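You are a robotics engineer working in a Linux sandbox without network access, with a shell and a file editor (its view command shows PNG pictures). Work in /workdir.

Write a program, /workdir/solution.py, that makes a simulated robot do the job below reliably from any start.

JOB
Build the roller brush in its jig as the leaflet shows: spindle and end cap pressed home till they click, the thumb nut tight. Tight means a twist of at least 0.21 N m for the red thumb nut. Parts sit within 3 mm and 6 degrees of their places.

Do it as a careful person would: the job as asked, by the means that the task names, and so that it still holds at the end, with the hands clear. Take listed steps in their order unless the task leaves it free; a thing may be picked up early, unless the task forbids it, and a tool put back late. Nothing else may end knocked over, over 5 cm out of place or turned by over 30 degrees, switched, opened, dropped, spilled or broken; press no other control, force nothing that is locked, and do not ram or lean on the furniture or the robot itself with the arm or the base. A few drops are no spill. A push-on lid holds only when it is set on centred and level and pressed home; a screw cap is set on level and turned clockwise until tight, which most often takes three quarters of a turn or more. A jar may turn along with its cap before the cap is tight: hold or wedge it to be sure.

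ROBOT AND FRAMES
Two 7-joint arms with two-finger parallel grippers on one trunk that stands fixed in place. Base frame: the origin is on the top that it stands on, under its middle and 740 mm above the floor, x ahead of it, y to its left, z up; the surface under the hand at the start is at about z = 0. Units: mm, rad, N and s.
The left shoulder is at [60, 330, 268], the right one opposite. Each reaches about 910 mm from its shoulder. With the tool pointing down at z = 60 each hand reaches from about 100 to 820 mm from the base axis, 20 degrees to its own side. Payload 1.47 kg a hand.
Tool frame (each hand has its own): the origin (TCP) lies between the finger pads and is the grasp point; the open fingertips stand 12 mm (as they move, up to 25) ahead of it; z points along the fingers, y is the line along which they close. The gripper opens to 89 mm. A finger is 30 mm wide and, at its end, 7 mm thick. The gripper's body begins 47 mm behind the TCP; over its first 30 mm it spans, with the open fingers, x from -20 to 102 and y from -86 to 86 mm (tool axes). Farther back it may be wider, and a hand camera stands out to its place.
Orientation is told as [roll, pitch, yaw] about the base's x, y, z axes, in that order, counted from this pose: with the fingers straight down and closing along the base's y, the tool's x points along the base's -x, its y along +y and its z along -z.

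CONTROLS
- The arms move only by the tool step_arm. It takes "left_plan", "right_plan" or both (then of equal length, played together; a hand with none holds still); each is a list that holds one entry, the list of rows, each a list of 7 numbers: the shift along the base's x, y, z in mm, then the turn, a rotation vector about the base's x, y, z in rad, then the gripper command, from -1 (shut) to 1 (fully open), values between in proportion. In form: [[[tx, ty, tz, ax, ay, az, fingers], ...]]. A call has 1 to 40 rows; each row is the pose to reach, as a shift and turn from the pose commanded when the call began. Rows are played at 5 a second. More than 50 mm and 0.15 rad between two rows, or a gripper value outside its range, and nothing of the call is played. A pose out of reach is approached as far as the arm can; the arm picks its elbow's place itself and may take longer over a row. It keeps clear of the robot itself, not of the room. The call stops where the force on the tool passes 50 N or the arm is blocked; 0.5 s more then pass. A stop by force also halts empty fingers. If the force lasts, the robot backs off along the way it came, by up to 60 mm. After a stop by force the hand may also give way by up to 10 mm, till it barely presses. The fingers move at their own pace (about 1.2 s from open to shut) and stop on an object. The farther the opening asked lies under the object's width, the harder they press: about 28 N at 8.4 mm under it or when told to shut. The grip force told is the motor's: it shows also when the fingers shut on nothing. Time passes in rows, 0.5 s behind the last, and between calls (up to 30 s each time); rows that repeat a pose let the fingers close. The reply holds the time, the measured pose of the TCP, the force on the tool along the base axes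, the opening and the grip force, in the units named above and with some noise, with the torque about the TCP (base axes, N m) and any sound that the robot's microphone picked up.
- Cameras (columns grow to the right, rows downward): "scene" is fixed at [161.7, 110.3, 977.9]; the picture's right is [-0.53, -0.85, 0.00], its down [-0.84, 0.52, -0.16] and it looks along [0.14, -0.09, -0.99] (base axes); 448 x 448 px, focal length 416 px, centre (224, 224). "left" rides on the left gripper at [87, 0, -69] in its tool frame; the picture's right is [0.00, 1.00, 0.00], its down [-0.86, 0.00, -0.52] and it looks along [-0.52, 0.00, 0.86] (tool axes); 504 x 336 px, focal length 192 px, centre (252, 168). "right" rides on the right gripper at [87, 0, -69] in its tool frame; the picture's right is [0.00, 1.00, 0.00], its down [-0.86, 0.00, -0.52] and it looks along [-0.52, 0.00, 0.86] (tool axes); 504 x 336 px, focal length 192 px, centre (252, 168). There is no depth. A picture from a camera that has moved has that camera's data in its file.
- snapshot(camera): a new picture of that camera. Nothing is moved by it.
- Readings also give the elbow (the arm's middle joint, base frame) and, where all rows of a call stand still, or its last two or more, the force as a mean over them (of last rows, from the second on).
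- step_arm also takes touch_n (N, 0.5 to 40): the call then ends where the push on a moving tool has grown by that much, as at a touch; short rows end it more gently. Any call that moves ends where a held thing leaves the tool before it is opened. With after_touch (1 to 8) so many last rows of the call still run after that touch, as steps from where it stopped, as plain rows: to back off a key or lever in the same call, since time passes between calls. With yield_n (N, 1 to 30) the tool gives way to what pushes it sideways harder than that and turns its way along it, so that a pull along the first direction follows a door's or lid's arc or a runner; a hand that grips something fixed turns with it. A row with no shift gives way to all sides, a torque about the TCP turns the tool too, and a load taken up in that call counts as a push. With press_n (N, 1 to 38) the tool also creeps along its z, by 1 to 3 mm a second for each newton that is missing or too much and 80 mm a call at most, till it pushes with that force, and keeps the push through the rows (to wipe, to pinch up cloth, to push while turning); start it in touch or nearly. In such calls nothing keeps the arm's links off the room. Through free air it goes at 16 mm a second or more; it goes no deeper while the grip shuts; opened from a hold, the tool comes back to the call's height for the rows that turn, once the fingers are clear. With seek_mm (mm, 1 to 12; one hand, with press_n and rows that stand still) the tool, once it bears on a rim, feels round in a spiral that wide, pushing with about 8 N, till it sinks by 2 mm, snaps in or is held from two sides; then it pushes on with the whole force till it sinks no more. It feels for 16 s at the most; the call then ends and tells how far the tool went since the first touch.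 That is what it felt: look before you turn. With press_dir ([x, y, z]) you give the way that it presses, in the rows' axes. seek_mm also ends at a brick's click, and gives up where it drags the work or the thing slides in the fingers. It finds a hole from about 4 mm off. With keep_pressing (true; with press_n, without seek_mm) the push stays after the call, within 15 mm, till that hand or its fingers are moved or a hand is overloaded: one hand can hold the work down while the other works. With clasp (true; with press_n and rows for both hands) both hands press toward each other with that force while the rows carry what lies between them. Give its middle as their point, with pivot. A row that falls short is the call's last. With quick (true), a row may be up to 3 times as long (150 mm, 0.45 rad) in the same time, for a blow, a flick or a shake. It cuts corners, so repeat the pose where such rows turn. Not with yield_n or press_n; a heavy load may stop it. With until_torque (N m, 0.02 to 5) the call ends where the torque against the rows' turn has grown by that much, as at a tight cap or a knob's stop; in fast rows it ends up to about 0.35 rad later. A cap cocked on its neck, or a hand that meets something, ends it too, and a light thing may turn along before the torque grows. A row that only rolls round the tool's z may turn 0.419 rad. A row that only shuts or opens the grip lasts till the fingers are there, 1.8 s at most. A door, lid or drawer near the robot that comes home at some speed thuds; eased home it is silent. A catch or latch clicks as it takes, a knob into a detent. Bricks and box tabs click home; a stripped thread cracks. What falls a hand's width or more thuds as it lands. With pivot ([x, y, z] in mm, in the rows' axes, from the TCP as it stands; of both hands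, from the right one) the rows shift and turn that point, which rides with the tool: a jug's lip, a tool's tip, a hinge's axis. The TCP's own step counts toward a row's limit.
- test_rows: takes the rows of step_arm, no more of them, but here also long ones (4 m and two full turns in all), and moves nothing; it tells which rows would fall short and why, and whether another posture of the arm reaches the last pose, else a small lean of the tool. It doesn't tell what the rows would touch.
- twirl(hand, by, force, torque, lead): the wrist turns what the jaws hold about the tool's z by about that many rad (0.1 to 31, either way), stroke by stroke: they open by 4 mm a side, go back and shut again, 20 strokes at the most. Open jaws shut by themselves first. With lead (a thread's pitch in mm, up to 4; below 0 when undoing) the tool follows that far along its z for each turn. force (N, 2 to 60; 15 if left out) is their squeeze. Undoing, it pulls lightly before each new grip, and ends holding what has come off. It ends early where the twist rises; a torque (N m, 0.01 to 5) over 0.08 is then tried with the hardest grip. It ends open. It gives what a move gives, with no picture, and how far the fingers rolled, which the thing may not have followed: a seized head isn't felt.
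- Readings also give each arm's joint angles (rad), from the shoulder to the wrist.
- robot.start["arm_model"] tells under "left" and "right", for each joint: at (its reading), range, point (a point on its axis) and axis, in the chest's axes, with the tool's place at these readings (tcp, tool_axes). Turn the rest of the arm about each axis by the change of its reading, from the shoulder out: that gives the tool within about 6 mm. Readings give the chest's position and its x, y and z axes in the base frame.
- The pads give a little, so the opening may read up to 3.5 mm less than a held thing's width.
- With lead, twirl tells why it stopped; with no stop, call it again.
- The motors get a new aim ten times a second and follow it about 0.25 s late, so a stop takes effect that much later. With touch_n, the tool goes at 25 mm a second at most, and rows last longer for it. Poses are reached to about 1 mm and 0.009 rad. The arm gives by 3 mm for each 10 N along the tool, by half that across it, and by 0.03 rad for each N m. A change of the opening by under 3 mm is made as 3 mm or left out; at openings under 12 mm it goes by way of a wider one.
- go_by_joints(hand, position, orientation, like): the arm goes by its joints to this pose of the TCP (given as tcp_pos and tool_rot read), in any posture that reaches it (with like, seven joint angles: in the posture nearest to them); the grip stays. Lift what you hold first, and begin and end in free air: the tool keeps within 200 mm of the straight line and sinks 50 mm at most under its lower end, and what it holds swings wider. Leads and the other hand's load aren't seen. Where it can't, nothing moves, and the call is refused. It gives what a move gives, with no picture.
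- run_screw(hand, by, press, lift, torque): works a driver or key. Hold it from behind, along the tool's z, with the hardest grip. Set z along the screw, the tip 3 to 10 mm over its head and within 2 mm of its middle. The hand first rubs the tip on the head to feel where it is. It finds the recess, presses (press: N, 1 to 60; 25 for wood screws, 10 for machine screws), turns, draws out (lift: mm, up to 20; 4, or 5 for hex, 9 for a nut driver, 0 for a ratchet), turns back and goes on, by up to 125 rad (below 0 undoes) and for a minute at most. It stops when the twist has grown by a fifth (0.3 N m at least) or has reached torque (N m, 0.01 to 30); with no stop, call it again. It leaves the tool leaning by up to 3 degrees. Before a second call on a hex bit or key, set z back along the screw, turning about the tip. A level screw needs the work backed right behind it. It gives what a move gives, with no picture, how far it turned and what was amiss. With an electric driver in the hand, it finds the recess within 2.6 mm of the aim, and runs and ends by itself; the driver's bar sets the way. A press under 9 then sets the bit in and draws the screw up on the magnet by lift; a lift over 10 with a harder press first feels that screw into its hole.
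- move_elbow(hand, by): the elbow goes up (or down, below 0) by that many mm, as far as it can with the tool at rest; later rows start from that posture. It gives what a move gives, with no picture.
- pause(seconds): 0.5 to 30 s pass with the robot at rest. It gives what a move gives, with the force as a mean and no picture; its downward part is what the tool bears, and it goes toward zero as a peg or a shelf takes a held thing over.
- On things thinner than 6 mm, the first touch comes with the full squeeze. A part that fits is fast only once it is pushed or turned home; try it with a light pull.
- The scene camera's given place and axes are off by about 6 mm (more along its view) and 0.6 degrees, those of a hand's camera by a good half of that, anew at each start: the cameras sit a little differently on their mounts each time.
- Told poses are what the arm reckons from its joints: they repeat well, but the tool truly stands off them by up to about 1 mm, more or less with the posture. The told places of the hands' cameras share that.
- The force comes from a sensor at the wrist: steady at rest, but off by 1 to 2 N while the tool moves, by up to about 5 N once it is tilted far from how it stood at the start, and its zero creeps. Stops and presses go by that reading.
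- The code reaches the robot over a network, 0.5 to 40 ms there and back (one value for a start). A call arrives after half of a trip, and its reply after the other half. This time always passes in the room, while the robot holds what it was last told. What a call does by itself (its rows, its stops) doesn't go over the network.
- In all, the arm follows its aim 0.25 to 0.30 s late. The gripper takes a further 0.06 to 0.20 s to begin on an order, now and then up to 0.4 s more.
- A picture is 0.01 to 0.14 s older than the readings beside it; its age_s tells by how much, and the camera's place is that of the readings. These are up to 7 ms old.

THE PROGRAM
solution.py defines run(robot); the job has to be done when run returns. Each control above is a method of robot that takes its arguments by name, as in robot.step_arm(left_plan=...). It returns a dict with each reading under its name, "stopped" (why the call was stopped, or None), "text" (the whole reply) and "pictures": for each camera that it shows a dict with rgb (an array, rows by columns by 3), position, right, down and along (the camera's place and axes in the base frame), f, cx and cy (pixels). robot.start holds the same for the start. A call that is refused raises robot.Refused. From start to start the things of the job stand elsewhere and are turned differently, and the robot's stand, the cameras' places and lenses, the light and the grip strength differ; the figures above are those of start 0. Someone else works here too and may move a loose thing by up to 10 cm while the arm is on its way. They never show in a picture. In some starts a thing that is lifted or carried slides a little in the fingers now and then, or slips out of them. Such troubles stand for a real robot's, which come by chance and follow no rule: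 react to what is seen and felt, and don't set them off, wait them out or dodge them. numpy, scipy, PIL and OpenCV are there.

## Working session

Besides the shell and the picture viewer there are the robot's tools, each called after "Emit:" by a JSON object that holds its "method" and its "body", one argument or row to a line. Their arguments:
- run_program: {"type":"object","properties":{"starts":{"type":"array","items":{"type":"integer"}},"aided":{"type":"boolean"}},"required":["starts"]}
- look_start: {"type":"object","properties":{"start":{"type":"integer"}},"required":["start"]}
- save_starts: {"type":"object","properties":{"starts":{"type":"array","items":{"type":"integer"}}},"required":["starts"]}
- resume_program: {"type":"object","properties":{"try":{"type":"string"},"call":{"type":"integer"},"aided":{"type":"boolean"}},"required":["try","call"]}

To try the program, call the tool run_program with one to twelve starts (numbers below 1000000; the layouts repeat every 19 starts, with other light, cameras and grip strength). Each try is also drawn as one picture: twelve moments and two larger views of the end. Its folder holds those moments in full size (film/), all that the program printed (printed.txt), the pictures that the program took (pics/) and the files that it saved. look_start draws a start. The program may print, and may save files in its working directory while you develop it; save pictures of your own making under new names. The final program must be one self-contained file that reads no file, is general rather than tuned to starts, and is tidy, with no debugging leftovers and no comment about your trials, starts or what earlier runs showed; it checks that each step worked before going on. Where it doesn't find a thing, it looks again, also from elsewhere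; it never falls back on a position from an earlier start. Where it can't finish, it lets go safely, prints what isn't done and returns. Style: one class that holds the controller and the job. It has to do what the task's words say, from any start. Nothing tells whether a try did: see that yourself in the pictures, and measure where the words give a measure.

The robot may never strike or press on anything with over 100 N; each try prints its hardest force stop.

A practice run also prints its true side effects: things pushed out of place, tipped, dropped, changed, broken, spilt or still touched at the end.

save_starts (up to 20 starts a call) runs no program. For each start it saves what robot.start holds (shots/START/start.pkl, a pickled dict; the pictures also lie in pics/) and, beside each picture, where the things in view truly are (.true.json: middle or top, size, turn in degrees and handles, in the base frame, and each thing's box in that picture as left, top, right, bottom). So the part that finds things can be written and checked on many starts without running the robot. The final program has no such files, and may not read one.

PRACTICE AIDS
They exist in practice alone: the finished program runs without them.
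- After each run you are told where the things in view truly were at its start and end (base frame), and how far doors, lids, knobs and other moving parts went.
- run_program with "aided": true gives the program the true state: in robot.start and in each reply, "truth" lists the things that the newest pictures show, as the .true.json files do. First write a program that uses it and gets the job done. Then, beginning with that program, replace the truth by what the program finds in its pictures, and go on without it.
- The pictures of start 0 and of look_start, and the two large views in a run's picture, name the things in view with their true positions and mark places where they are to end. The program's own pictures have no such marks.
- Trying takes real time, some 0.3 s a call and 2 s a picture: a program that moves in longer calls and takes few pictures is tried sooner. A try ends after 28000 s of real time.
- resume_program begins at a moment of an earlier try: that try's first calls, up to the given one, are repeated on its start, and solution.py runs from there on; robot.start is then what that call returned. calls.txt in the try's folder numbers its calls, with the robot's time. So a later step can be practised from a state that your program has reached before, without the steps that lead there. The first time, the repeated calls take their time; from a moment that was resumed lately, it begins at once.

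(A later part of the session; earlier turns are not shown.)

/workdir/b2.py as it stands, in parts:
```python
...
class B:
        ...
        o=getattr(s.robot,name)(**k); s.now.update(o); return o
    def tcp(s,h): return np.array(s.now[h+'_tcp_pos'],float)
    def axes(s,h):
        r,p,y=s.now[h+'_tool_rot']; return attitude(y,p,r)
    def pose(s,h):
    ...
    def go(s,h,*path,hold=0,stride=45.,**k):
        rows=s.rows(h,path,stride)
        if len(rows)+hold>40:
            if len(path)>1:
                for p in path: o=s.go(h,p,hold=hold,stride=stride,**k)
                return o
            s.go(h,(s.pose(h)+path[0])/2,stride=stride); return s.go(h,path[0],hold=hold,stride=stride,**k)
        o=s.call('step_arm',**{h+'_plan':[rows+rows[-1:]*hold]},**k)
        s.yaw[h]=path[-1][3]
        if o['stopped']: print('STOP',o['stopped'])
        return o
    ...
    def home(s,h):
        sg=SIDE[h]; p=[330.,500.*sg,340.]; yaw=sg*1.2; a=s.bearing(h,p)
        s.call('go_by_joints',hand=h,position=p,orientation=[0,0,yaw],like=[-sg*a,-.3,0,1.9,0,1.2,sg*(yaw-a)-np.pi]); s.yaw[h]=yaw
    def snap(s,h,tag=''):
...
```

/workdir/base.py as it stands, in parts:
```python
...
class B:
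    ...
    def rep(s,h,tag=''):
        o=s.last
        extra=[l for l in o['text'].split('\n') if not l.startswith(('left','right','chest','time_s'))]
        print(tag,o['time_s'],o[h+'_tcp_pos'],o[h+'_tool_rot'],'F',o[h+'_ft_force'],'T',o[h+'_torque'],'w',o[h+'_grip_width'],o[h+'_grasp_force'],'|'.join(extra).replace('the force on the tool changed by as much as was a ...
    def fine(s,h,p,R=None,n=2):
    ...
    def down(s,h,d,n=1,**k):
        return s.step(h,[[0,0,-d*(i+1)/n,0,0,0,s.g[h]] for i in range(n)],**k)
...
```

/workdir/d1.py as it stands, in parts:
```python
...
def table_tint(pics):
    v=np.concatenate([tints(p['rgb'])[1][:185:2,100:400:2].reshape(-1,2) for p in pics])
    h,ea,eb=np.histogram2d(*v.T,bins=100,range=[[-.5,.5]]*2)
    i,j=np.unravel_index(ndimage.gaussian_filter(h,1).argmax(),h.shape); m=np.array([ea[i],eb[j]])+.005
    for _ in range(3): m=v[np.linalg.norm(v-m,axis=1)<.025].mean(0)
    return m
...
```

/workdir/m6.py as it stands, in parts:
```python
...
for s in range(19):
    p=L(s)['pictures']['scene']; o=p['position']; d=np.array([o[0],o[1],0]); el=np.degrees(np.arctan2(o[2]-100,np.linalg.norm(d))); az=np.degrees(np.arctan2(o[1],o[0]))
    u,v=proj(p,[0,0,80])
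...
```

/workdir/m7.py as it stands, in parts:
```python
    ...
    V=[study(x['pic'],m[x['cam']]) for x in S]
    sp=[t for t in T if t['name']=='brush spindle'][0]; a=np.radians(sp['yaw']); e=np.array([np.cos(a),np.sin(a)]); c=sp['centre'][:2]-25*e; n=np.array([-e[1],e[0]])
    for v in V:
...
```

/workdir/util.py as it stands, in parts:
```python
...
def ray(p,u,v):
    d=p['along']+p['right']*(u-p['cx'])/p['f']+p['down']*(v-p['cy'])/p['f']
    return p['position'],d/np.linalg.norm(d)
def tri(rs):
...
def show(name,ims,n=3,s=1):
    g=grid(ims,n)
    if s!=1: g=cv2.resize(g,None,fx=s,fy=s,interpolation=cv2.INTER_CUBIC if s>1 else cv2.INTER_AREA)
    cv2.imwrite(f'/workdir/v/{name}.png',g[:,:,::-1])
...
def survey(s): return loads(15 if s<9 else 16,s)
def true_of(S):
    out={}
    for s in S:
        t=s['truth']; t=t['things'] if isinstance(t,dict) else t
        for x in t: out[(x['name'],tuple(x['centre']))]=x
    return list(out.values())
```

```bash
cd /workdir && cat > core.py <<'EOF'
"""Builds the roller brush in its jig, guided by the hand cameras and the wrist force sensors.

Lengths are in mm and angles in rad. A pose is [x, y, z, yaw, lean]: the tool points down, leans
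about the line along which its fingers close, and is turned about the vertical.
"""
import math
from collections import namedtuple

import cv2
import numpy as np
from scipy import ndimage
from scipy.optimize import least_squares
from scipy.spatial.transform import Rotation

Kind = namedtuple("Kind", "radius height bore sides tips tint spread light")
# bore, sides: inradius and number of sides of the hole (0: round); tips: height of the fingertips
# over the underside in a grip; tint, spread, light: colour and brightness against the table top.
KINDS = {
    "disc": Kind(27, 8, 7.3, 0, 2, (-.03, .075), .05, (-.2, .6)),
    "green": Kind(26, 20, 6.25, 6, 8, (-.75, -.47), .3, (-2, 0)),
    "blue": Kind(26, 20, 6.25, 6, 8, (-.55, .58), .3, (-2, 0)),
    "orange": Kind(26, 20, 6.25, 6, 8, (.56, -.69), .35, (-2, 0)),
    "spacer": Kind(15, 10, 7.3, 0, 2, (-.05, .1), .08, (-1.2, -.15)),
    "nut": Kind(14, 12, 4.2, 0, 3, (.62, -.13), .25, (-2, .3)),
    "bearing": Kind(11, 7, 4, 0, 1, (-.02, .06), .13, (-2.5, 1.5)),
    "cap": Kind(16, 19, 0, 0, 8, (-.04, .11), .1, (-2.5, -.7)),
    "spindle": Kind(6, 212, 0, 0, 147, (-.02, .06), .13, (-2.5, 1.5)),
    "jig": Kind(38, 30, 6.2, 6, 0, (-.03, .1), .075, (-.8, 1.5)),
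    "block": Kind(35, 26, 0, 0, 0, (.24, -.24), .14, (-1.6, .1)),
}
STACK = ["disc", "green", "spacer", "blue", "spacer", "orange", "spacer", "blue", "spacer", "green", "disc"]
ORDER = ["spindle"] + STACK + ["nut", "bearing", "cap"]
OBLONG = {"jig": (38, 38), "block": (60, 35)}  # half sides
IN_BLOCK = {"spindle": (25, 6), "bearing": (-35, 36)}  # place along the block, height of the underside
SPINDLE_FOOT, COLLAR_TOP, HEX_TOP, THREAD_TOP, SPINDLE_TOP = 8, 35, 187, 200, 220  # heights in the jig

SIDE = {"left": 1, "right": -1}
SHOULDER = {hand: np.array([60., 330. * side]) for hand, side in SIDE.items()}
PARK = {hand: np.array([330, 500 * side, 340, 1.2 * side, 0]) for hand, side in SIDE.items()}
SURVEY = {"left": [(290, 500, 1., .45), (450, 450, .8, .35), (470, 190, .2, .35), (280, 170, 0, .45)],
          "right": [(280, -310, -.4, .45), (450, -290, -.4, .35), (460, -60, 0, .35), (290, -60, 0, .45)]}
TRAVEL_Z = 290
OPEN = 89.
TAU = 2 * math.pi


class Setback(Exception):
    """A step went wrong in a way that another attempt may mend."""


def attitude(yaw, lean=0., roll=0.):
    """The tool's axes, as columns, in the base frame."""
    return Rotation.from_euler("xyz", [roll, lean, yaw]).as_matrix() @ np.diag([-1., 1, -1])


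def wrap(angle, period=TAU):
    return (angle + period / 2) % period - period / 2


def heading(angle):
    return np.array([math.cos(angle), math.sin(angle)])


def tip_length(gap):
    """How far the fingertips stand ahead of the TCP at this opening."""
    return float(np.interp(gap, [0, 12, 30, 40, 54, 70, 89], [24.3, 25.1, 24.9, 24.2, 22.1, 18.6, 12]))


class BrushBuilder:
    def __init__(self, robot):
        self.robot = robot
        self.now = dict(robot.start)
        self.gap = dict.fromkeys(SIDE, OPEN)
        self.yaw = dict.fromkeys(SIDE, 0.)
        self.active = None
        self.mount = {hand: np.zeros(6) for hand in SIDE}  # each camera's error, in its tool's axes
        self.table_tint = {}
        self.jig = None
        self.socket = {}  # the jig's socket [x, y, yaw of a flat] as each arm reckons it
        self.block = None
        self.loose = []  # (name, xy) of the parts on the table
        self.clutter = np.zeros((0, 3))
        self.todo = list(ORDER)
        self.stack_top = COLLAR_TOP
        self.surveys = 0

    def note(self, *words):
        pass

    # ---------------------------------------------------------------- motion

    def call(self, control, **arguments):
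        reply = getattr(self.robot, control)(**arguments)
        self.now.update(reply)
        return reply

    def tcp(self, hand):
        return np.array(self.now[hand + "_tcp_pos"], float)

    def axes(self, hand):
        return attitude(*self.now[hand + "_tool_rot"][::-1])

    def pose(self, hand):
        _, lean, yaw = self.now[hand + "_tool_rot"]
        return np.r_[self.tcp(hand), self.yaw[hand] + wrap(yaw - self.yaw[hand]), lean]

    def width(self, hand):
        return self.now[hand + "_grip_width"]

    @staticmethod
    def polar(hand, xy):
        dx, dy = np.asarray(xy)[:2] - SHOULDER[hand]
        return np.array([math.hypot(dx, dy), math.atan2(dy, dx)])

    def yaw_at(self, hand, xy, turn):
        """The yaw at which the wrist's last joint stands `turn` (0 to 2 pi) from the start of its range."""
        return self.polar(hand, xy)[1] + SIDE[hand] * turn

    def turn_at(self, hand, xy, yaw):
        return SIDE[hand] * (yaw - self.polar(hand, xy)[1])

    def line(self, start, path, stride=45., swing=.14):
        """The poses along a path, in steps small enough for one row each."""
        poses = []
        for goal in np.array(path, float):
            change = goal - start
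            steps = math.ceil(max(np.linalg.norm(change[:3]) / stride, np.linalg.norm(change[3:]) / swing, 1))
            poses += [start + change * (i + 1) / steps for i in range(steps)]
            start = goal
        return poses

    def rows(self, hand, poses):
        place, axes = self.tcp(hand), self.axes(hand)
        return [np.r_[pose[:3] - place, Rotation.from_matrix(attitude(*pose[3:]) @ axes.T).as_rotvec(),
                      2 * self.gap[hand] / OPEN - 1].tolist() for pose in poses]

    def go(self, hand, *path, stride=45., hold=0, touch=None):
        """Moves along the path. With `touch` (N) a contact ends the move, and True is returned."""
        poses = self.line(self.pose(hand), path, stride)
        poses += poses[-1:] * hold
        for first in range(0, len(poses), 40):
            part = poses[first:first + 40]
            options = {"touch_n": touch} if touch else {}
            stopped = self.call("step_arm", **{hand + "_plan": [self.rows(hand, part)]}, **options)["stopped"]
            self.yaw[hand] = min(part, key=lambda pose: np.linalg.norm(pose[:3] - self.tcp(hand))
                                 + abs(wrap(pose[3] - self.now[hand + "_tool_rot"][2])))[3]
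            if stopped and touch and "force" in stopped:
                return True
            if stopped:
                raise Setback(f"the {hand} arm stopped: {stopped}")
        if np.linalg.norm(self.tcp(hand) - poses[-1][:3]) > 8:
            raise Setback(f"the {hand} arm fell short")
        return False

    def settle(self, hand, pose, within=.4):
        """Goes to a pose and corrects what the readings show to be left over."""
        for _ in range(4):
            self.go(hand, pose, hold=1)
            error = self.pose(hand) - pose
            if np.linalg.norm(error[:2]) < within and np.abs(error[3:]).max() < .015:
                return

    def shift(self, hand, dz, **options):
        return self.go(hand, self.pose(hand) + [0, 0, dz, 0, 0], **options)

    def route(self, hand, start, goal):
        """Up to the travel height, round the arm's own column to above the goal, and down."""
        start, goal = np.array(start, float), np.array(goal, float)
        ends = [np.r_[self.polar(hand, pose), max(pose[2], TRAVEL_Z), pose[3:]] for pose in (start, goal)]
        steps = math.ceil(max(np.linalg.norm((goal - start)[:2]) / 170, 1))
        arc = [np.r_[SHOULDER[hand] + p[0] * heading(p[1]), p[2:]] for p in np.linspace(*ends, steps + 1)]
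        path = arc + [goal]
        return [b for a, b in zip([start] + path, path) if np.abs(b - a).max() > 1e-6] or [goal]

    def travel(self, hand, goal, **options):
        if self.active not in (None, hand):
            self.park(self.active)
        self.active = hand
        self.go(hand, *self.route(hand, self.pose(hand), goal), **options)

    def park(self, hand):
        self.go(hand, *self.route(hand, self.pose(hand), PARK[hand]))
        self.active = None

    def unwind(self, hand):
        """Parks the arm with its elbow up and its wrist in the turn that yaw_at counts from."""
        side, pose = SIDE[hand], PARK[hand]
        posture = [-side * self.polar(hand, pose)[1], -.3, 0, 1.9, 0, 1.2, self.turn_at(hand, pose, pose[3]) - math.pi]
        self.call("go_by_joints", hand=hand, position=pose[:3].tolist(), orientation=[0, 0, float(pose[3])], like=posture)
        self.yaw[hand] = pose[3]

    def reaches(self, hand, path):
        if self.active not in (None, hand):
            self.park(self.active)
        rows = self.rows(hand, self.line(self.pose(hand), path, 250, 1.))
        text = self.robot.test_rows(**{hand + "_plan": [rows]})["text"]
        if "every row is in reach" not in text:
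            self.note("test", hand, np.round(path[-1], 2), text[-170:])
        return "every row is in reach" in text

    def grip(self, hand, gap):
        self.gap[hand] = min(max(gap, 0), OPEN)
        self.call("step_arm", **{hand + "_plan": [[[0] * 6 + [2 * self.gap[hand] / OPEN - 1]]]})

    def press(self, hand, force, rows=5, **options):
        """Pushes along the tool with this force; tells whether something was heard to snap in."""
        still = [[0] * 6 + [2 * self.gap[hand] / OPEN - 1]] * rows
        reply = self.call("step_arm", **{hand + "_plan": [still]}, press_n=force, **options)
        self.note("press", force, options, self.tcp(hand), reply["stopped"], self.heard())
        return self.heard()

    def heard(self):
        return any(sound in self.now["text"] for sound in ("heard: snap", "heard: click"))

    # ---------------------------------------------------------------- seeing

    def look(self, hand, tag=""):
        picture = self.robot.snapshot(camera=hand)["pictures"][hand]
        colour = np.log(cv2.GaussianBlur(picture["rgb"].astype(np.float32), (0, 0), 1.) + 6)
        return dict(picture, hand=hand, tcp=self.tcp(hand), axes=self.axes(hand), gap=self.width(hand),
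                    light=colour.mean(2), tint=colour[..., [0, 2]] - colour[..., [1]])

    def camera(self, view, mount=None):
        """The camera's true place and axes (rows: right, down, along)."""
        mount = self.mount[view["hand"]] if mount is None else mount
        turn = Rotation.from_rotvec(view["axes"] @ mount[3:]).as_matrix()
        return view["position"] + view["axes"] @ mount[:3], np.array([view["right"], view["down"], view["along"]]) @ turn.T

    def project(self, view, points, mount=None):
        place, axes = self.camera(view, mount)
        seen = (np.asarray(points, float) - place) @ axes.T
        return seen[..., :2] * view["f"] / np.maximum(seen[..., 2:], 1e-3) + [view["cx"], view["cy"]]

    def sample(self, view, image, x, y, z):
        """The image's values where it shows these points."""
        pixels = (self.project(view, np.stack(np.broadcast_arrays(x, y, z), -1)) - .5).clip(-9, 999).astype(np.float32)
        return cv2.remap(image.astype(np.float32), pixels[..., 0], pixels[..., 1], cv2.INTER_LINEAR)

    @staticmethod
    def commonest_tint(views):
        tints = np.concatenate([view["tint"][:185:2, 100:400:2].reshape(-1, 2) for view in views])
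        counts, reds, blues = np.histogram2d(*tints.T, bins=100, range=[[-.5, .5]] * 2)
        i, j = np.unravel_index(ndimage.gaussian_filter(counts, 1).argmax(), counts.shape)
        tint = np.array([reds[i], blues[j]])
        for _ in range(4):
            tint = tints[np.linalg.norm(tints - tint, axis=1) < .025].mean(0)
        return tint

    def study(self, view):
        """Marks the bare table top, and counts tint and brightness from it."""
        tint = view["tint"] - self.table_tint[view["hand"]]
        row, column = np.indices(view["light"].shape)
        clear = (row < 185) | ((row < 295) & (abs(column - view["cx"]) < .7 * view["gap"]))  # not the hand itself
        bare = (np.linalg.norm(cv2.blur(tint, (3, 3)), axis=2) < .03) & clear
        bare = cv2.morphologyEx(bare.astype(np.float32), cv2.MORPH_OPEN, np.ones((3, 3)))
        usual = (view["light"] * bare).sum() / (bare.sum() + 1)
        table = (cv2.blur(view["light"] * bare, (61, 61)) + .02 * usual) / (cv2.blur(bare, (61, 61)) + .02)
        light = view["light"] - table
        return dict(view, light=light, tint=tint, clear=clear, bare=(bare > 0) & (light > -.7))

    @staticmethod
    def coloured(view, name):
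        kind = KINDS[name]
        return ((np.linalg.norm(view["tint"] - kind.tint, axis=2) < kind.spread) & view["clear"] & ~view["bare"]
                & (view["light"] > kind.light[0]) & (view["light"] < kind.light[1]))

    def spot(self, views, name, centre=(310, 120), span=(390, 640)):
        """Patches of a thing's colour and outline on the bare table, as (score, [x, y, yaw]), best first."""
        kind, cell = KINDS[name], 2.5
        x, y = np.meshgrid(*[np.arange(c - s, c + s, cell) for c, s in zip(centre, span)], indexing="ij")
        size = int((2 * kind.radius + 20) / cell)
        a, b = np.mgrid[-size:size + 1, -size:size + 1] * cell
        yaws, shapes = [0.], [np.hypot(a, b) - kind.radius]
        if name in OBLONG:
            yaws = np.radians(np.arange(0, 90 if name == "jig" else 180, 10))
            shapes = [np.maximum(abs(a * c + b * s) - OBLONG[name][0], abs(b * c - a * s) - OBLONG[name][1])
                      for c, s in map(heading, yaws)]

        def mean(image, region):
            return cv2.filter2D(image, -1, (region / region.sum()).astype(np.float32))

        scores = []
        for view in views:
            own, bare, clear = (self.sample(view, image, x, y, min(kind.height / 2, 13))
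                                for image in (self.coloured(view, name), view["bare"], view["clear"]))
            scores.append([])
            for shape in shapes:
                core, rim = (shape < -1.5) & (np.hypot(a, b) >= kind.bore), (shape > 5) & (shape < 17)
                alone = np.minimum(1, 2.2 * mean(bare, rim) / np.maximum(mean(clear, rim), .5))
                scores[-1].append(ndimage.gaussian_filter((mean(own, core) - mean(own, rim)) * alone, 1))
        scores = np.sort(scores, axis=0)[-2:].mean(0)
        best = scores.max(0)
        peaks = np.argwhere((best == ndimage.maximum_filter(best, int(2.5 * kind.radius / cell))) & (best > .3))
        found = [(float(best[i, j]), np.array([x[i, j], y[i, j], yaws[scores[:, i, j].argmax()]])) for i, j in peaks]
        return sorted(found, key=lambda item: -item[0])

    @staticmethod
    def outline(radius, sides, yaw, count=48):
        """Points and outward normals of a circle, or of a hexagon with a flat facing `yaw`."""
        if sides:
            angles = np.repeat(yaw + np.arange(sides) * TAU / sides, count // sides)
            along = np.tile(np.linspace(-.42, .42, count // sides), sides)[:, None]
        else:
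            angles, along = np.arange(count) * TAU / count, 0
        normals = np.stack([np.cos(angles), np.sin(angles)], 1)
        return radius * (normals + along * normals[:, ::-1] * [-1, 1]), normals

    def fit(self, view, centre, radius, sides=0, search=8., sign=1):
        """Fits a level outline near `centre`, brighter outside (sign 1) or inside (-1).

        Returns its centre, the yaw of a flat, and how much of it shows as an edge (0 to 1).
        """
        cell, half = .25, 1.2 * radius + search + 1
        ticks = np.arange(-half, half, cell)
        grey = self.sample(view, view["rgb"].mean(2), centre[0] + ticks[:, None], centre[1] + ticks, centre[2])
        slopes = [np.tanh(sign * 4 / cell * ndimage.gaussian_filter(np.log(grey + 8), 2, order=order))
                  for order in ((1, 0), (0, 1))]
        size, best = int(1.2 * radius / cell) + 3, (-1e9,)
        for yaw in np.radians(np.arange(0, 60, 6) if sides else [0]):
            points, normals = self.outline(radius, sides, yaw, 96)
            cells = tuple(np.round(points / cell).astype(int).T + size)
            total = 0
            for slope, part in zip(slopes, normals.T):
                pattern = np.zeros((2 * size + 1,) * 2, np.float32)
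                np.add.at(pattern, cells, part / len(part))
                total = total + cv2.matchTemplate(slope, pattern, cv2.TM_CCORR)
            if total.max() > best[0]:
                best = total.max(), (np.array(np.unravel_index(total.argmax(), total.shape)) + size) * cell - half, yaw
        score, middle, yaw = best
        for reach in (1.5, 1.2, 1.):
            points, normals = self.outline(radius, sides, yaw)
            across = np.arange(-reach - .5, reach + .51, .1)
            probes = (middle + points)[:, None] + across[:, None] * normals[:, None]
            profiles = ndimage.map_coordinates(grey, np.moveaxis((probes + half) / cell, -1, 0), order=1)
            rise = np.maximum(sign * ndimage.gaussian_filter1d(profiles, 2, axis=1, order=1), 0)[:, 5:-5]
            strength = rise.max(1)
            rise = np.maximum(rise - strength[:, None] / 2, 0)
            offsets = rise @ across[5:-5] / (rise.sum(1) + 1e-9)
            weights = trust = np.minimum(strength / (np.median(strength) + 1e-9), 1)
            model = np.column_stack([normals, np.ones(len(points)), (points * normals[:, ::-1]) @ [1, -1]])
            for _ in range(4):
                step = np.linalg.lstsq(model * weights[:, None], offsets * weights, rcond=1e-6)[0]
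                weights = trust / np.hypot(1, (offsets - model @ step) / .15)
            middle, radius, yaw = middle + step[:2], radius + step[2], yaw + step[3]
        self.note("fit", (centre[:2] + middle).round(2), "off", middle.round(2), "r %.2f yaw %.1f score %.2f res %.3f" % (radius, np.degrees(yaw) % 60, score, np.median(abs(offsets - model @ step))))
        return np.r_[centre[:2] + middle, centre[2]], yaw, score

    def photograph_table(self):
        """Pictures of the whole table; each round is taken from other places."""
        nudge = np.array([(0, 0), (-45, 50), (15, -55), (-60, -30)][self.surveys % 4])
        self.surveys += 1
        views = []
        for hand in SIDE:
            taken = []
            self.grip(hand, OPEN)
            for x, y, yaw, lean in SURVEY[hand]:
                self.travel(hand, [*(nudge + (x, y)), 340, yaw, lean], hold=1)
                taken.append(self.look(hand, "survey"))
            self.table_tint.setdefault(hand, self.commonest_tint(taken))
            views += map(self.study, taken)
        return views

    def map_table(self, views):
        """Finds the block, the loose parts and whatever else stands tall on the table."""
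        blocks = self.spot(views, "block")
        self.block = blocks[0][1] if blocks else None
        self.loose = []
        for name in ("green", "blue", "orange", "nut", "disc", "cap", "spacer"):
            taken = [xy for _, xy in self.loose]
            found = [place[:2] for score, place in self.spot(views, name)
                     if np.linalg.norm(place[:2] - self.jig[:2]) > 42
                     and all(np.linalg.norm(place[:2] - xy) > 20 for xy in taken)]
            self.loose += [(name, xy) for xy in found[:self.todo.count(name)]]
        x, y = np.mgrid[-60:700:8., -520:760:8.]
        hidden = np.hypot(x - self.jig[0], y - self.jig[1]) > 70
        for centre in (*SHOULDER.values(), (0, 0)):
            hidden &= (np.hypot(x - centre[0], y - centre[1]) > 90) & ((x > centre[0]) | (abs(y - centre[1]) > 130))
        heights = np.zeros(x.shape)
        for z, top in ((0, 0), (45, 0), (70, 100), (100, 130), (130, 165), (165, 210), (210, 265)):
            hidden &= ~np.any([self.sample(view, view["bare"], x, y, z) > .5 for view in views], axis=0)
            heights[ndimage.binary_opening(hidden, np.ones((3, 3)))] = top
        self.clutter = np.stack([x, y, heights], -1)[heights > 0]
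        self.note("map", self.block, [(n, xy.round().tolist()) for n, xy in self.loose])

    def calibrate(self, hand):
        """Finds the camera's error and the socket's place together, from views all round the socket."""
        jig, sights = KINDS["jig"], []
        socket = np.r_[self.jig[:2], jig.height]

        def misfit(unknowns):
            errors = [self.project(view, unknowns[6:], unknowns[:6]) - pixel for view, pixel, _ in sights]
            return np.r_[np.ravel(errors) / .2, unknowns[:3] / 4, unknowns[3:6] / .008, (unknowns[8] - jig.height) / .3]

        self.grip(hand, OPEN)
        for turn, stations in ((4.2, ((0, 100), (0, 25), (0, 200))), (2.6, ((0, 25),)),
                               (1.1, ((0, 200), (50, 100), (-50, 100), (0, 25)))):
            yaw = self.yaw_at(hand, socket, turn)
            above = np.r_[socket[:2], TRAVEL_Z, yaw, 0]
            if not self.reaches(hand, self.route(hand, self.pose(hand), above)):
                continue
            self.travel(hand, above)
            for aside, height in stations:
                pose = np.r_[socket[:2] + aside * heading(yaw + TAU / 4), jig.height + height, yaw, 0]
                if self.clearance(hand, pose, OPEN, self.obstacles(pose)) < 2:
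                    continue
                self.go(hand, pose, hold=1)
                view = self.look(hand, "socket")
                centre, flat, score = self.fit(view, socket, jig.bore, 6, search=14 if len(sights) < 3 else 8)
                if score > .4:
                    sights.append((view, self.project(view, centre), height))
                    solved = least_squares(misfit, np.r_[self.mount[hand], socket], loss="soft_l1", x_scale="jac").x
                    self.mount[hand], socket = solved[:6], solved[6:]
        if len(sights) >= 4:
            nearest = min(height for _, _, height in sights)
            flats = [self.fit(view, socket, jig.bore, 6, search=2)[1] for view, _, height in sights if height == nearest]
            self.socket[hand] = np.r_[socket[:2], np.angle(np.exp(6j * np.array(flats)).sum()) / 6]
            self.jig[:2] = socket[:2]
            self.note("calibrated", hand, self.socket[hand].round(3), self.mount[hand].round(4), misfit(solved).round(1))

    # ---------------------------------------------------------------- planning

    def obstacles(self, near, spare=None):
        """Points on everything that a hand could meet near this place, but for the part at `spare`."""
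        def drum(xy, radius, *heights):
            rings = [self.outline(r, 0, 0, int(r * 1.3) + 4)[0] for r in np.arange(radius, 0, -10)]
            return np.array([[*point, z] for point in np.vstack(rings) + xy[:2] for z in heights])

        def slab(place, half_length, half_width, *heights):
            a, b = (np.linspace(-half, half, int(half / 3) + 2) for half in (half_length, half_width))
            along, across = heading(place[2]), heading(place[2] + TAU / 4)
            return np.array([[*(place[:2] + i * along + j * across), z] for i in a for j in b for z in heights])

        points = [self.clutter, drum(np.zeros(2), 50, 20, 45), slab(np.array([-17., 0, 0]), 93, 30, 88, 112),
                  slab(self.jig, 38, 38, 6), slab(self.jig, 12, 59, 12), drum(self.jig, 30, 15, 30)]
        points += [drum(np.array([-.23 * (z - 110), 0]), 15, z) for z in range(120, 500, 20)]
        for column in SHOULDER.values():
            points += [drum(column, 63, 15), drum(column, 48, *range(40, 340, 40))]
        if "spindle" not in self.todo:
            points += [drum(self.jig, 27, *np.arange(self.stack_top, 30, -15)), drum(self.jig, 7, *range(228, 30, -15))]
        things = [(xy, KINDS[name].radius, [KINDS[name].height]) for name, xy in self.loose]
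        if self.block is not None:
            points.append(slab(self.block, 60, 35, 26))
            if "spindle" in self.todo:
                things += [(self.block[:2] + end * 25 * heading(self.block[2]), 8, range(220, 30, -15)) for end in (1, -1)]
        points += [drum(xy, radius, *heights) for xy, radius, heights in things
                   if spare is None or np.linalg.norm(xy - spare[:2]) > (12 if radius > 8 else 70) or radius == 8 and spare[2] != 6]
        points = np.vstack(points)
        return points[np.linalg.norm(points[:, :2] - near[:2], axis=1) < 330]

    def clearance(self, hand, pose, gap, points):
        """The least room round the hand as it comes along its own axis to this pose."""
        axes, inner = attitude(*pose[3:]), gap / 2
        x, y, z = ((points - pose[:3]) @ axes).T
        y = abs(y)
        # x from, x to, |y| from, |y| to, foremost z: fingers, knuckles, body, camera, wrist
        boxes = [(-15, 15, inner - 7, inner + 11, 25), (-17, 17, inner, inner + 27, -18), (-22, 22, -9, inner + 46, -43),
                 (-28, 28, -9, 59, -43), (-42, 42, -9, 59, -76), (-64, 0, -9, 34, -76),
                 (72, 122, -9, 24, -56), (0, 96, -9, 24, -84), (-48, 48, -9, 48, -150)]
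        room = min(np.max([x0 - x, x - x1, y0 - y, y - y1, z - front], axis=0).min(initial=99) for x0, x1, y0, y1, front in boxes)
        inward = np.r_[-heading(self.polar(hand, pose)[1]), 0]
        joint = pose[:3] - 250 * axes[:, 2] + 70 * np.cross(axes[:, 2], np.cross(inward, axes[:, 2]))
        return min(room, np.linalg.norm(points - joint, axis=1).min(initial=999) - 55)

    @staticmethod
    def grasp_pose(name, place, yaw, lean):
        """The pose in which the fingertips hold a part whose underside has its middle at `place`."""
        kind, axes = KINDS[name], attitude(yaw, lean)
        corner = 15 * np.clip(lean / .52, -1, 1)  # a leaning finger grips with its lower corner
        touch = place + [0, 0, kind.tips + (15 - abs(corner)) * abs(math.sin(lean))]
        return np.r_[touch + corner * axes[:, 0] - tip_length(2 * kind.radius) * axes[:, 2], yaw, lean]

    @staticmethod
    def backed(pose, distance):
        return pose - np.r_[distance * attitude(*pose[3:])[:, 2], 0, 0]

    @staticmethod
    def opening(name):
        return 40. if name == "spindle" else 2. * KINDS[name].radius + 14

    def plan_grasp(self, name, place, flat=None):
        """The handiest hand and pose that reach the part and keep clear of all else."""
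        points, choices = self.obstacles(place, spare=place), []
        for hand in SIDE:
            distance = self.polar(hand, place)[0]
            turns = np.arange(.3, TAU - .25, TAU / 36)
            if flat is not None:
                turns = (self.turn_at(hand, place, flat + TAU / 4) + np.arange(6) * TAU / 6) % TAU
            for turn in turns[(turns > .25) & (turns < TAU - .25)]:
                for lean in (0, -.36, .45, .8) if flat is None else (0,):
                    wrist = distance + 247 * math.sin(lean) * math.cos(turn)
                    if not 200 < wrist < 680:
                        continue
                    pose = self.grasp_pose(name, place, self.yaw_at(hand, place, turn), lean)
                    room = self.clearance(hand, pose, self.opening(name), points)
                    cost = (8 * (lean != 0 or hand not in self.socket) + 2 * abs(lean) + .4 * abs(turn - 1.2)
                            + .5 * (hand != self.active) + max(wrist - 560, 240 - wrist, 0) / 20
                            - min(room, 12) / 3 + (10 - 2 * room) * (room < 0))
                    choices.append((cost, hand, pose, room))
        tried = []
        for cost, hand, pose, room in sorted(choices, key=lambda choice: choice[0]):
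            if room < -15 or any(hand == other and np.abs(pose - failed)[3:].max() < .2 for other, failed in tried):
                continue
            if self.reaches(hand, self.route(hand, self.pose(hand), self.backed(pose, 90)) + [pose]):
                self.note("plan", name, hand, pose.round(2), "turn %.1f room %.1f cost %.1f" % (self.turn_at(hand, place, pose[3]), room, cost))
                return hand, pose
            tried.append((hand, pose))
        raise Setback(f"no hand reaches the {name}")
EOF
cat > dev.py <<'EOF'
import pickle
np.set_printoptions(suppress=True, linewidth=200)
class Dev(BrushBuilder):
    def __init__(s, robot):
        super().__init__(robot); s.shots=[]; s.log=open('log.txt','w')
    def note(s,*w):
        print('%6.1f'%s.now['time_s'],*w,file=s.log,flush=True)
    def look(s,hand,tag=''):
        v=super().look(hand,tag)
        s.shots.append(dict({k:x for k,x in v.items() if k not in('light','tint')},tag=tag,time=s.now['time_s'],truth=s.now.get('truth'),mount=s.mount[hand].copy(),table=s.table_tint.get(hand)))
        return v
    def save(s):
        pickle.dump(s.shots,open('shots.pkl','wb'))
        pickle.dump({k:v for k,v in s.__dict__.items() if k not in('robot','log','shots','now')},open('state.pkl','wb'))
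EOF
cat > off.py <<'EOF'
"""offline helpers"""
from util import *
import types,sys
exec(open('/workdir/core.py').read())
np.set_printoptions(suppress=True, linewidth=200)
class Off(BrushBuilder):
    def __init__(s,quiet=False):
        super().__init__(types.SimpleNamespace(start={})); s.quiet=quiet
    def note(s,*w):
        if not s.quiet: print(*w)
    def view(s,v):
        colour=np.log(cv2.GaussianBlur(v['rgb'].astype(np.float32),(0,0),1.)+6)
        return dict(v,light=colour.mean(2),tint=colour[...,[0,2]]-colour[...,[1]])
    def old(s,sh):
        h=sh['cam']; return s.view(dict(sh['pic'],hand=h,tcp=np.array(sh['state'][h+'_tcp_pos']),axes=attitude(*sh['state'][h+'_tool_rot'][::-1]),gap=89))
NAMES={'guard disc':'disc','green bristle ring':'green','blue bristle ring':'blue','orange fin ring':'orange','brush spacer':'spacer','red thumb nut':'nut','black end cap':'cap','ball bearing':'bearing','brush spindle':'spindle'}
EOF
cat > t1.py <<'EOF'
from off import *
import time
ims=[]
for s in range(19):
    S=survey(s); T=true_of(S); b=Off(True); t0=time.time()
    V=[b.old(x) for x in S]
    for h in SIDE: b.table_tint[h]=b.commonest_tint([v for v in V if v['hand']==h])
    V=[b.study(v) for v in V]
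    J=b.spot(V,'jig'); b.jig=J[0][1]; b.map_table(V); Bk=b.spot(V,'block')
    err=[min([np.hypot(*(xy-t['centre'][:2])) for n,xy in b.loose if n==NAMES[t['name']]]+[99]) for t in T if NAMES.get(t['name'],'spindle') not in('spindle','bearing')]
    sp=[t for t in T if t['name']=='brush spindle'][0]; c=sp['centre'][:2]-25*heading(np.radians(sp['yaw']))
    print(s,len(err),'maxerr %.0f'%max(err),'jig',[(round(a,2),p.round(1).tolist()) for a,p in J[:2]],'block %.2f/%.2f'%(Bk[0][0],Bk[1][0] if len(Bk)>1 else 0),(b.block[:2]-c).round(),round(np.degrees(wrap(b.block[2]-np.radians(sp['yaw']),np.pi))),'%.1fs'%(time.time()-t0))
    im=np.zeros((260,430,3),np.uint8)
    for x,y,z in b.clutter: cv2.rectangle(im,(int((760-y)/3),int((700-x)/3)),(int((760-y)/3)+2,int((700-x)/3)+2),(int(z*.9),)*3,-1)
    for n,xy in b.loose: cv2.circle(im,(int((760-xy[1])/3),int((700-xy[0])/3)),int(KINDS[n].radius/3),(0,255,0))
    for p in (b.jig,b.block): cv2.circle(im,(int((760-p[1])/3),int((700-p[0])/3)),12,(255,0,0))
    cv2.putText(im,str(s),(5,20),0,.7,(255,255,0),2); ims.append(im)
show('a',ims,4,.85)
EOF
python3 t1.py
```

```text
0 13 maxerr 7 jig [(0.81, [352.5, 7.5, 0.0]), (0.53, [60.0, -302.5, 0.7])] block 0.74/0.56 [-5. -2.] 3 14.1s
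1 13 maxerr 6 jig [(0.84, [307.5, 117.5, 0.0]), (0.56, [537.5, 70.0, 0.0])] block 0.78/0.53 [ 2. -2.] 2 14.6s
2 13 maxerr 4 jig [(0.84, [360.0, 12.5, 0.0]), (0.5, [585.0, 95.0, 0.0])] block 0.76/0.52 [0. 0.] 0 14.1s
3 13 maxerr 8 jig [(0.78, [360.0, 160.0, 0.0]), (0.54, [352.5, -405.0, 0.3])] block 0.76/0.62 [-6.  0.] -1 14.3s
4 13 maxerr 6 jig [(0.82, [257.5, 160.0, 0.0]), (0.58, [517.5, -317.5, 0.0])] block 0.75/0.60 [-1.  6.] 3 14.3s
5 13 maxerr 9 jig [(0.85, [255.0, 157.5, 0.0]), (0.59, [487.5, 172.5, 0.0])] block 0.73/0.55 [-5.  0.] 0 14.7s
6 13 maxerr 7 jig [(0.71, [360.0, 112.5, 0.7]), (0.56, [367.5, -460.0, 1.4])] block 0.79/0.62 [ 4. -0.] 0 14.4s
7 13 maxerr 5 jig [(0.85, [312.5, 112.5, 0.0]), (0.6, [537.5, 60.0, 0.0])] block 0.76/0.51 [1. 1.] -5 14.7s
8 13 maxerr 5 jig [(0.83, [357.5, 207.5, 0.0]), (0.54, [352.5, -365.0, 0.3])] block 0.73/0.59 [3. 1.] 3 14.4s
9 13 maxerr 4 jig [(0.79, [265.0, 157.5, 0.0]), (0.58, [252.5, -407.5, 0.3])] block 0.78/0.53 [ 2. -2.] 0 14.2s
10 13 maxerr 3 jig [(0.84, [360.0, 12.5, 0.0]), (0.51, [65.0, -297.5, 0.7])] block 0.76/0.65 [ 2. -2.] 2 15.8s
11 13 maxerr 5 jig [(0.85, [310.0, 67.5, 0.0]), (0.58, [537.5, -142.5, 1.4])] block 0.78/0.59 [-2.  2.] 0 16.0s
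12 13 maxerr 6 jig [(0.81, [357.5, 15.0, 0.0]), (0.51, [572.5, -192.5, 0.0])] block 0.78/0.54 [2. 2.] 0 16.3s
13 13 maxerr 10 jig [(0.84, [310.0, -42.5, 0.0]), (0.61, [557.5, -170.0, 0.0])] block 0.75/0.57 [ 2. -3.] 0 15.7s
14 13 maxerr 10 jig [(0.84, [360.0, 310.0, 0.0]), (0.55, [355.0, -262.5, 0.3])] block 0.74/0.55 [-1. -4.] 3 15.7s
15 13 maxerr 4 jig [(0.84, [357.5, 7.5, 0.0]), (0.58, [60.0, -297.5, 0.9])] block 0.77/0.48 [-2. -1.] 0 16.3s
16 13 maxerr 5 jig [(0.85, [360.0, 157.5, 0.0]), (0.5, [65.0, -297.5, 0.7])] block 0.74/0.50 [-0.  4.] -4 15.6s
17 13 maxerr 4 jig [(0.82, [310.0, -42.5, 0.0]), (0.63, [555.0, -92.5, 0.2])] block 0.76/0.58 [ 0. -3.] -3 15.9s
18 13 maxerr 9 jig [(0.85, [310.0, 110.0, 0.0]), (0.57, [555.0, 55.0, 0.0])] block 0.75/0.51 [2. 1.] 1 16.0s
```

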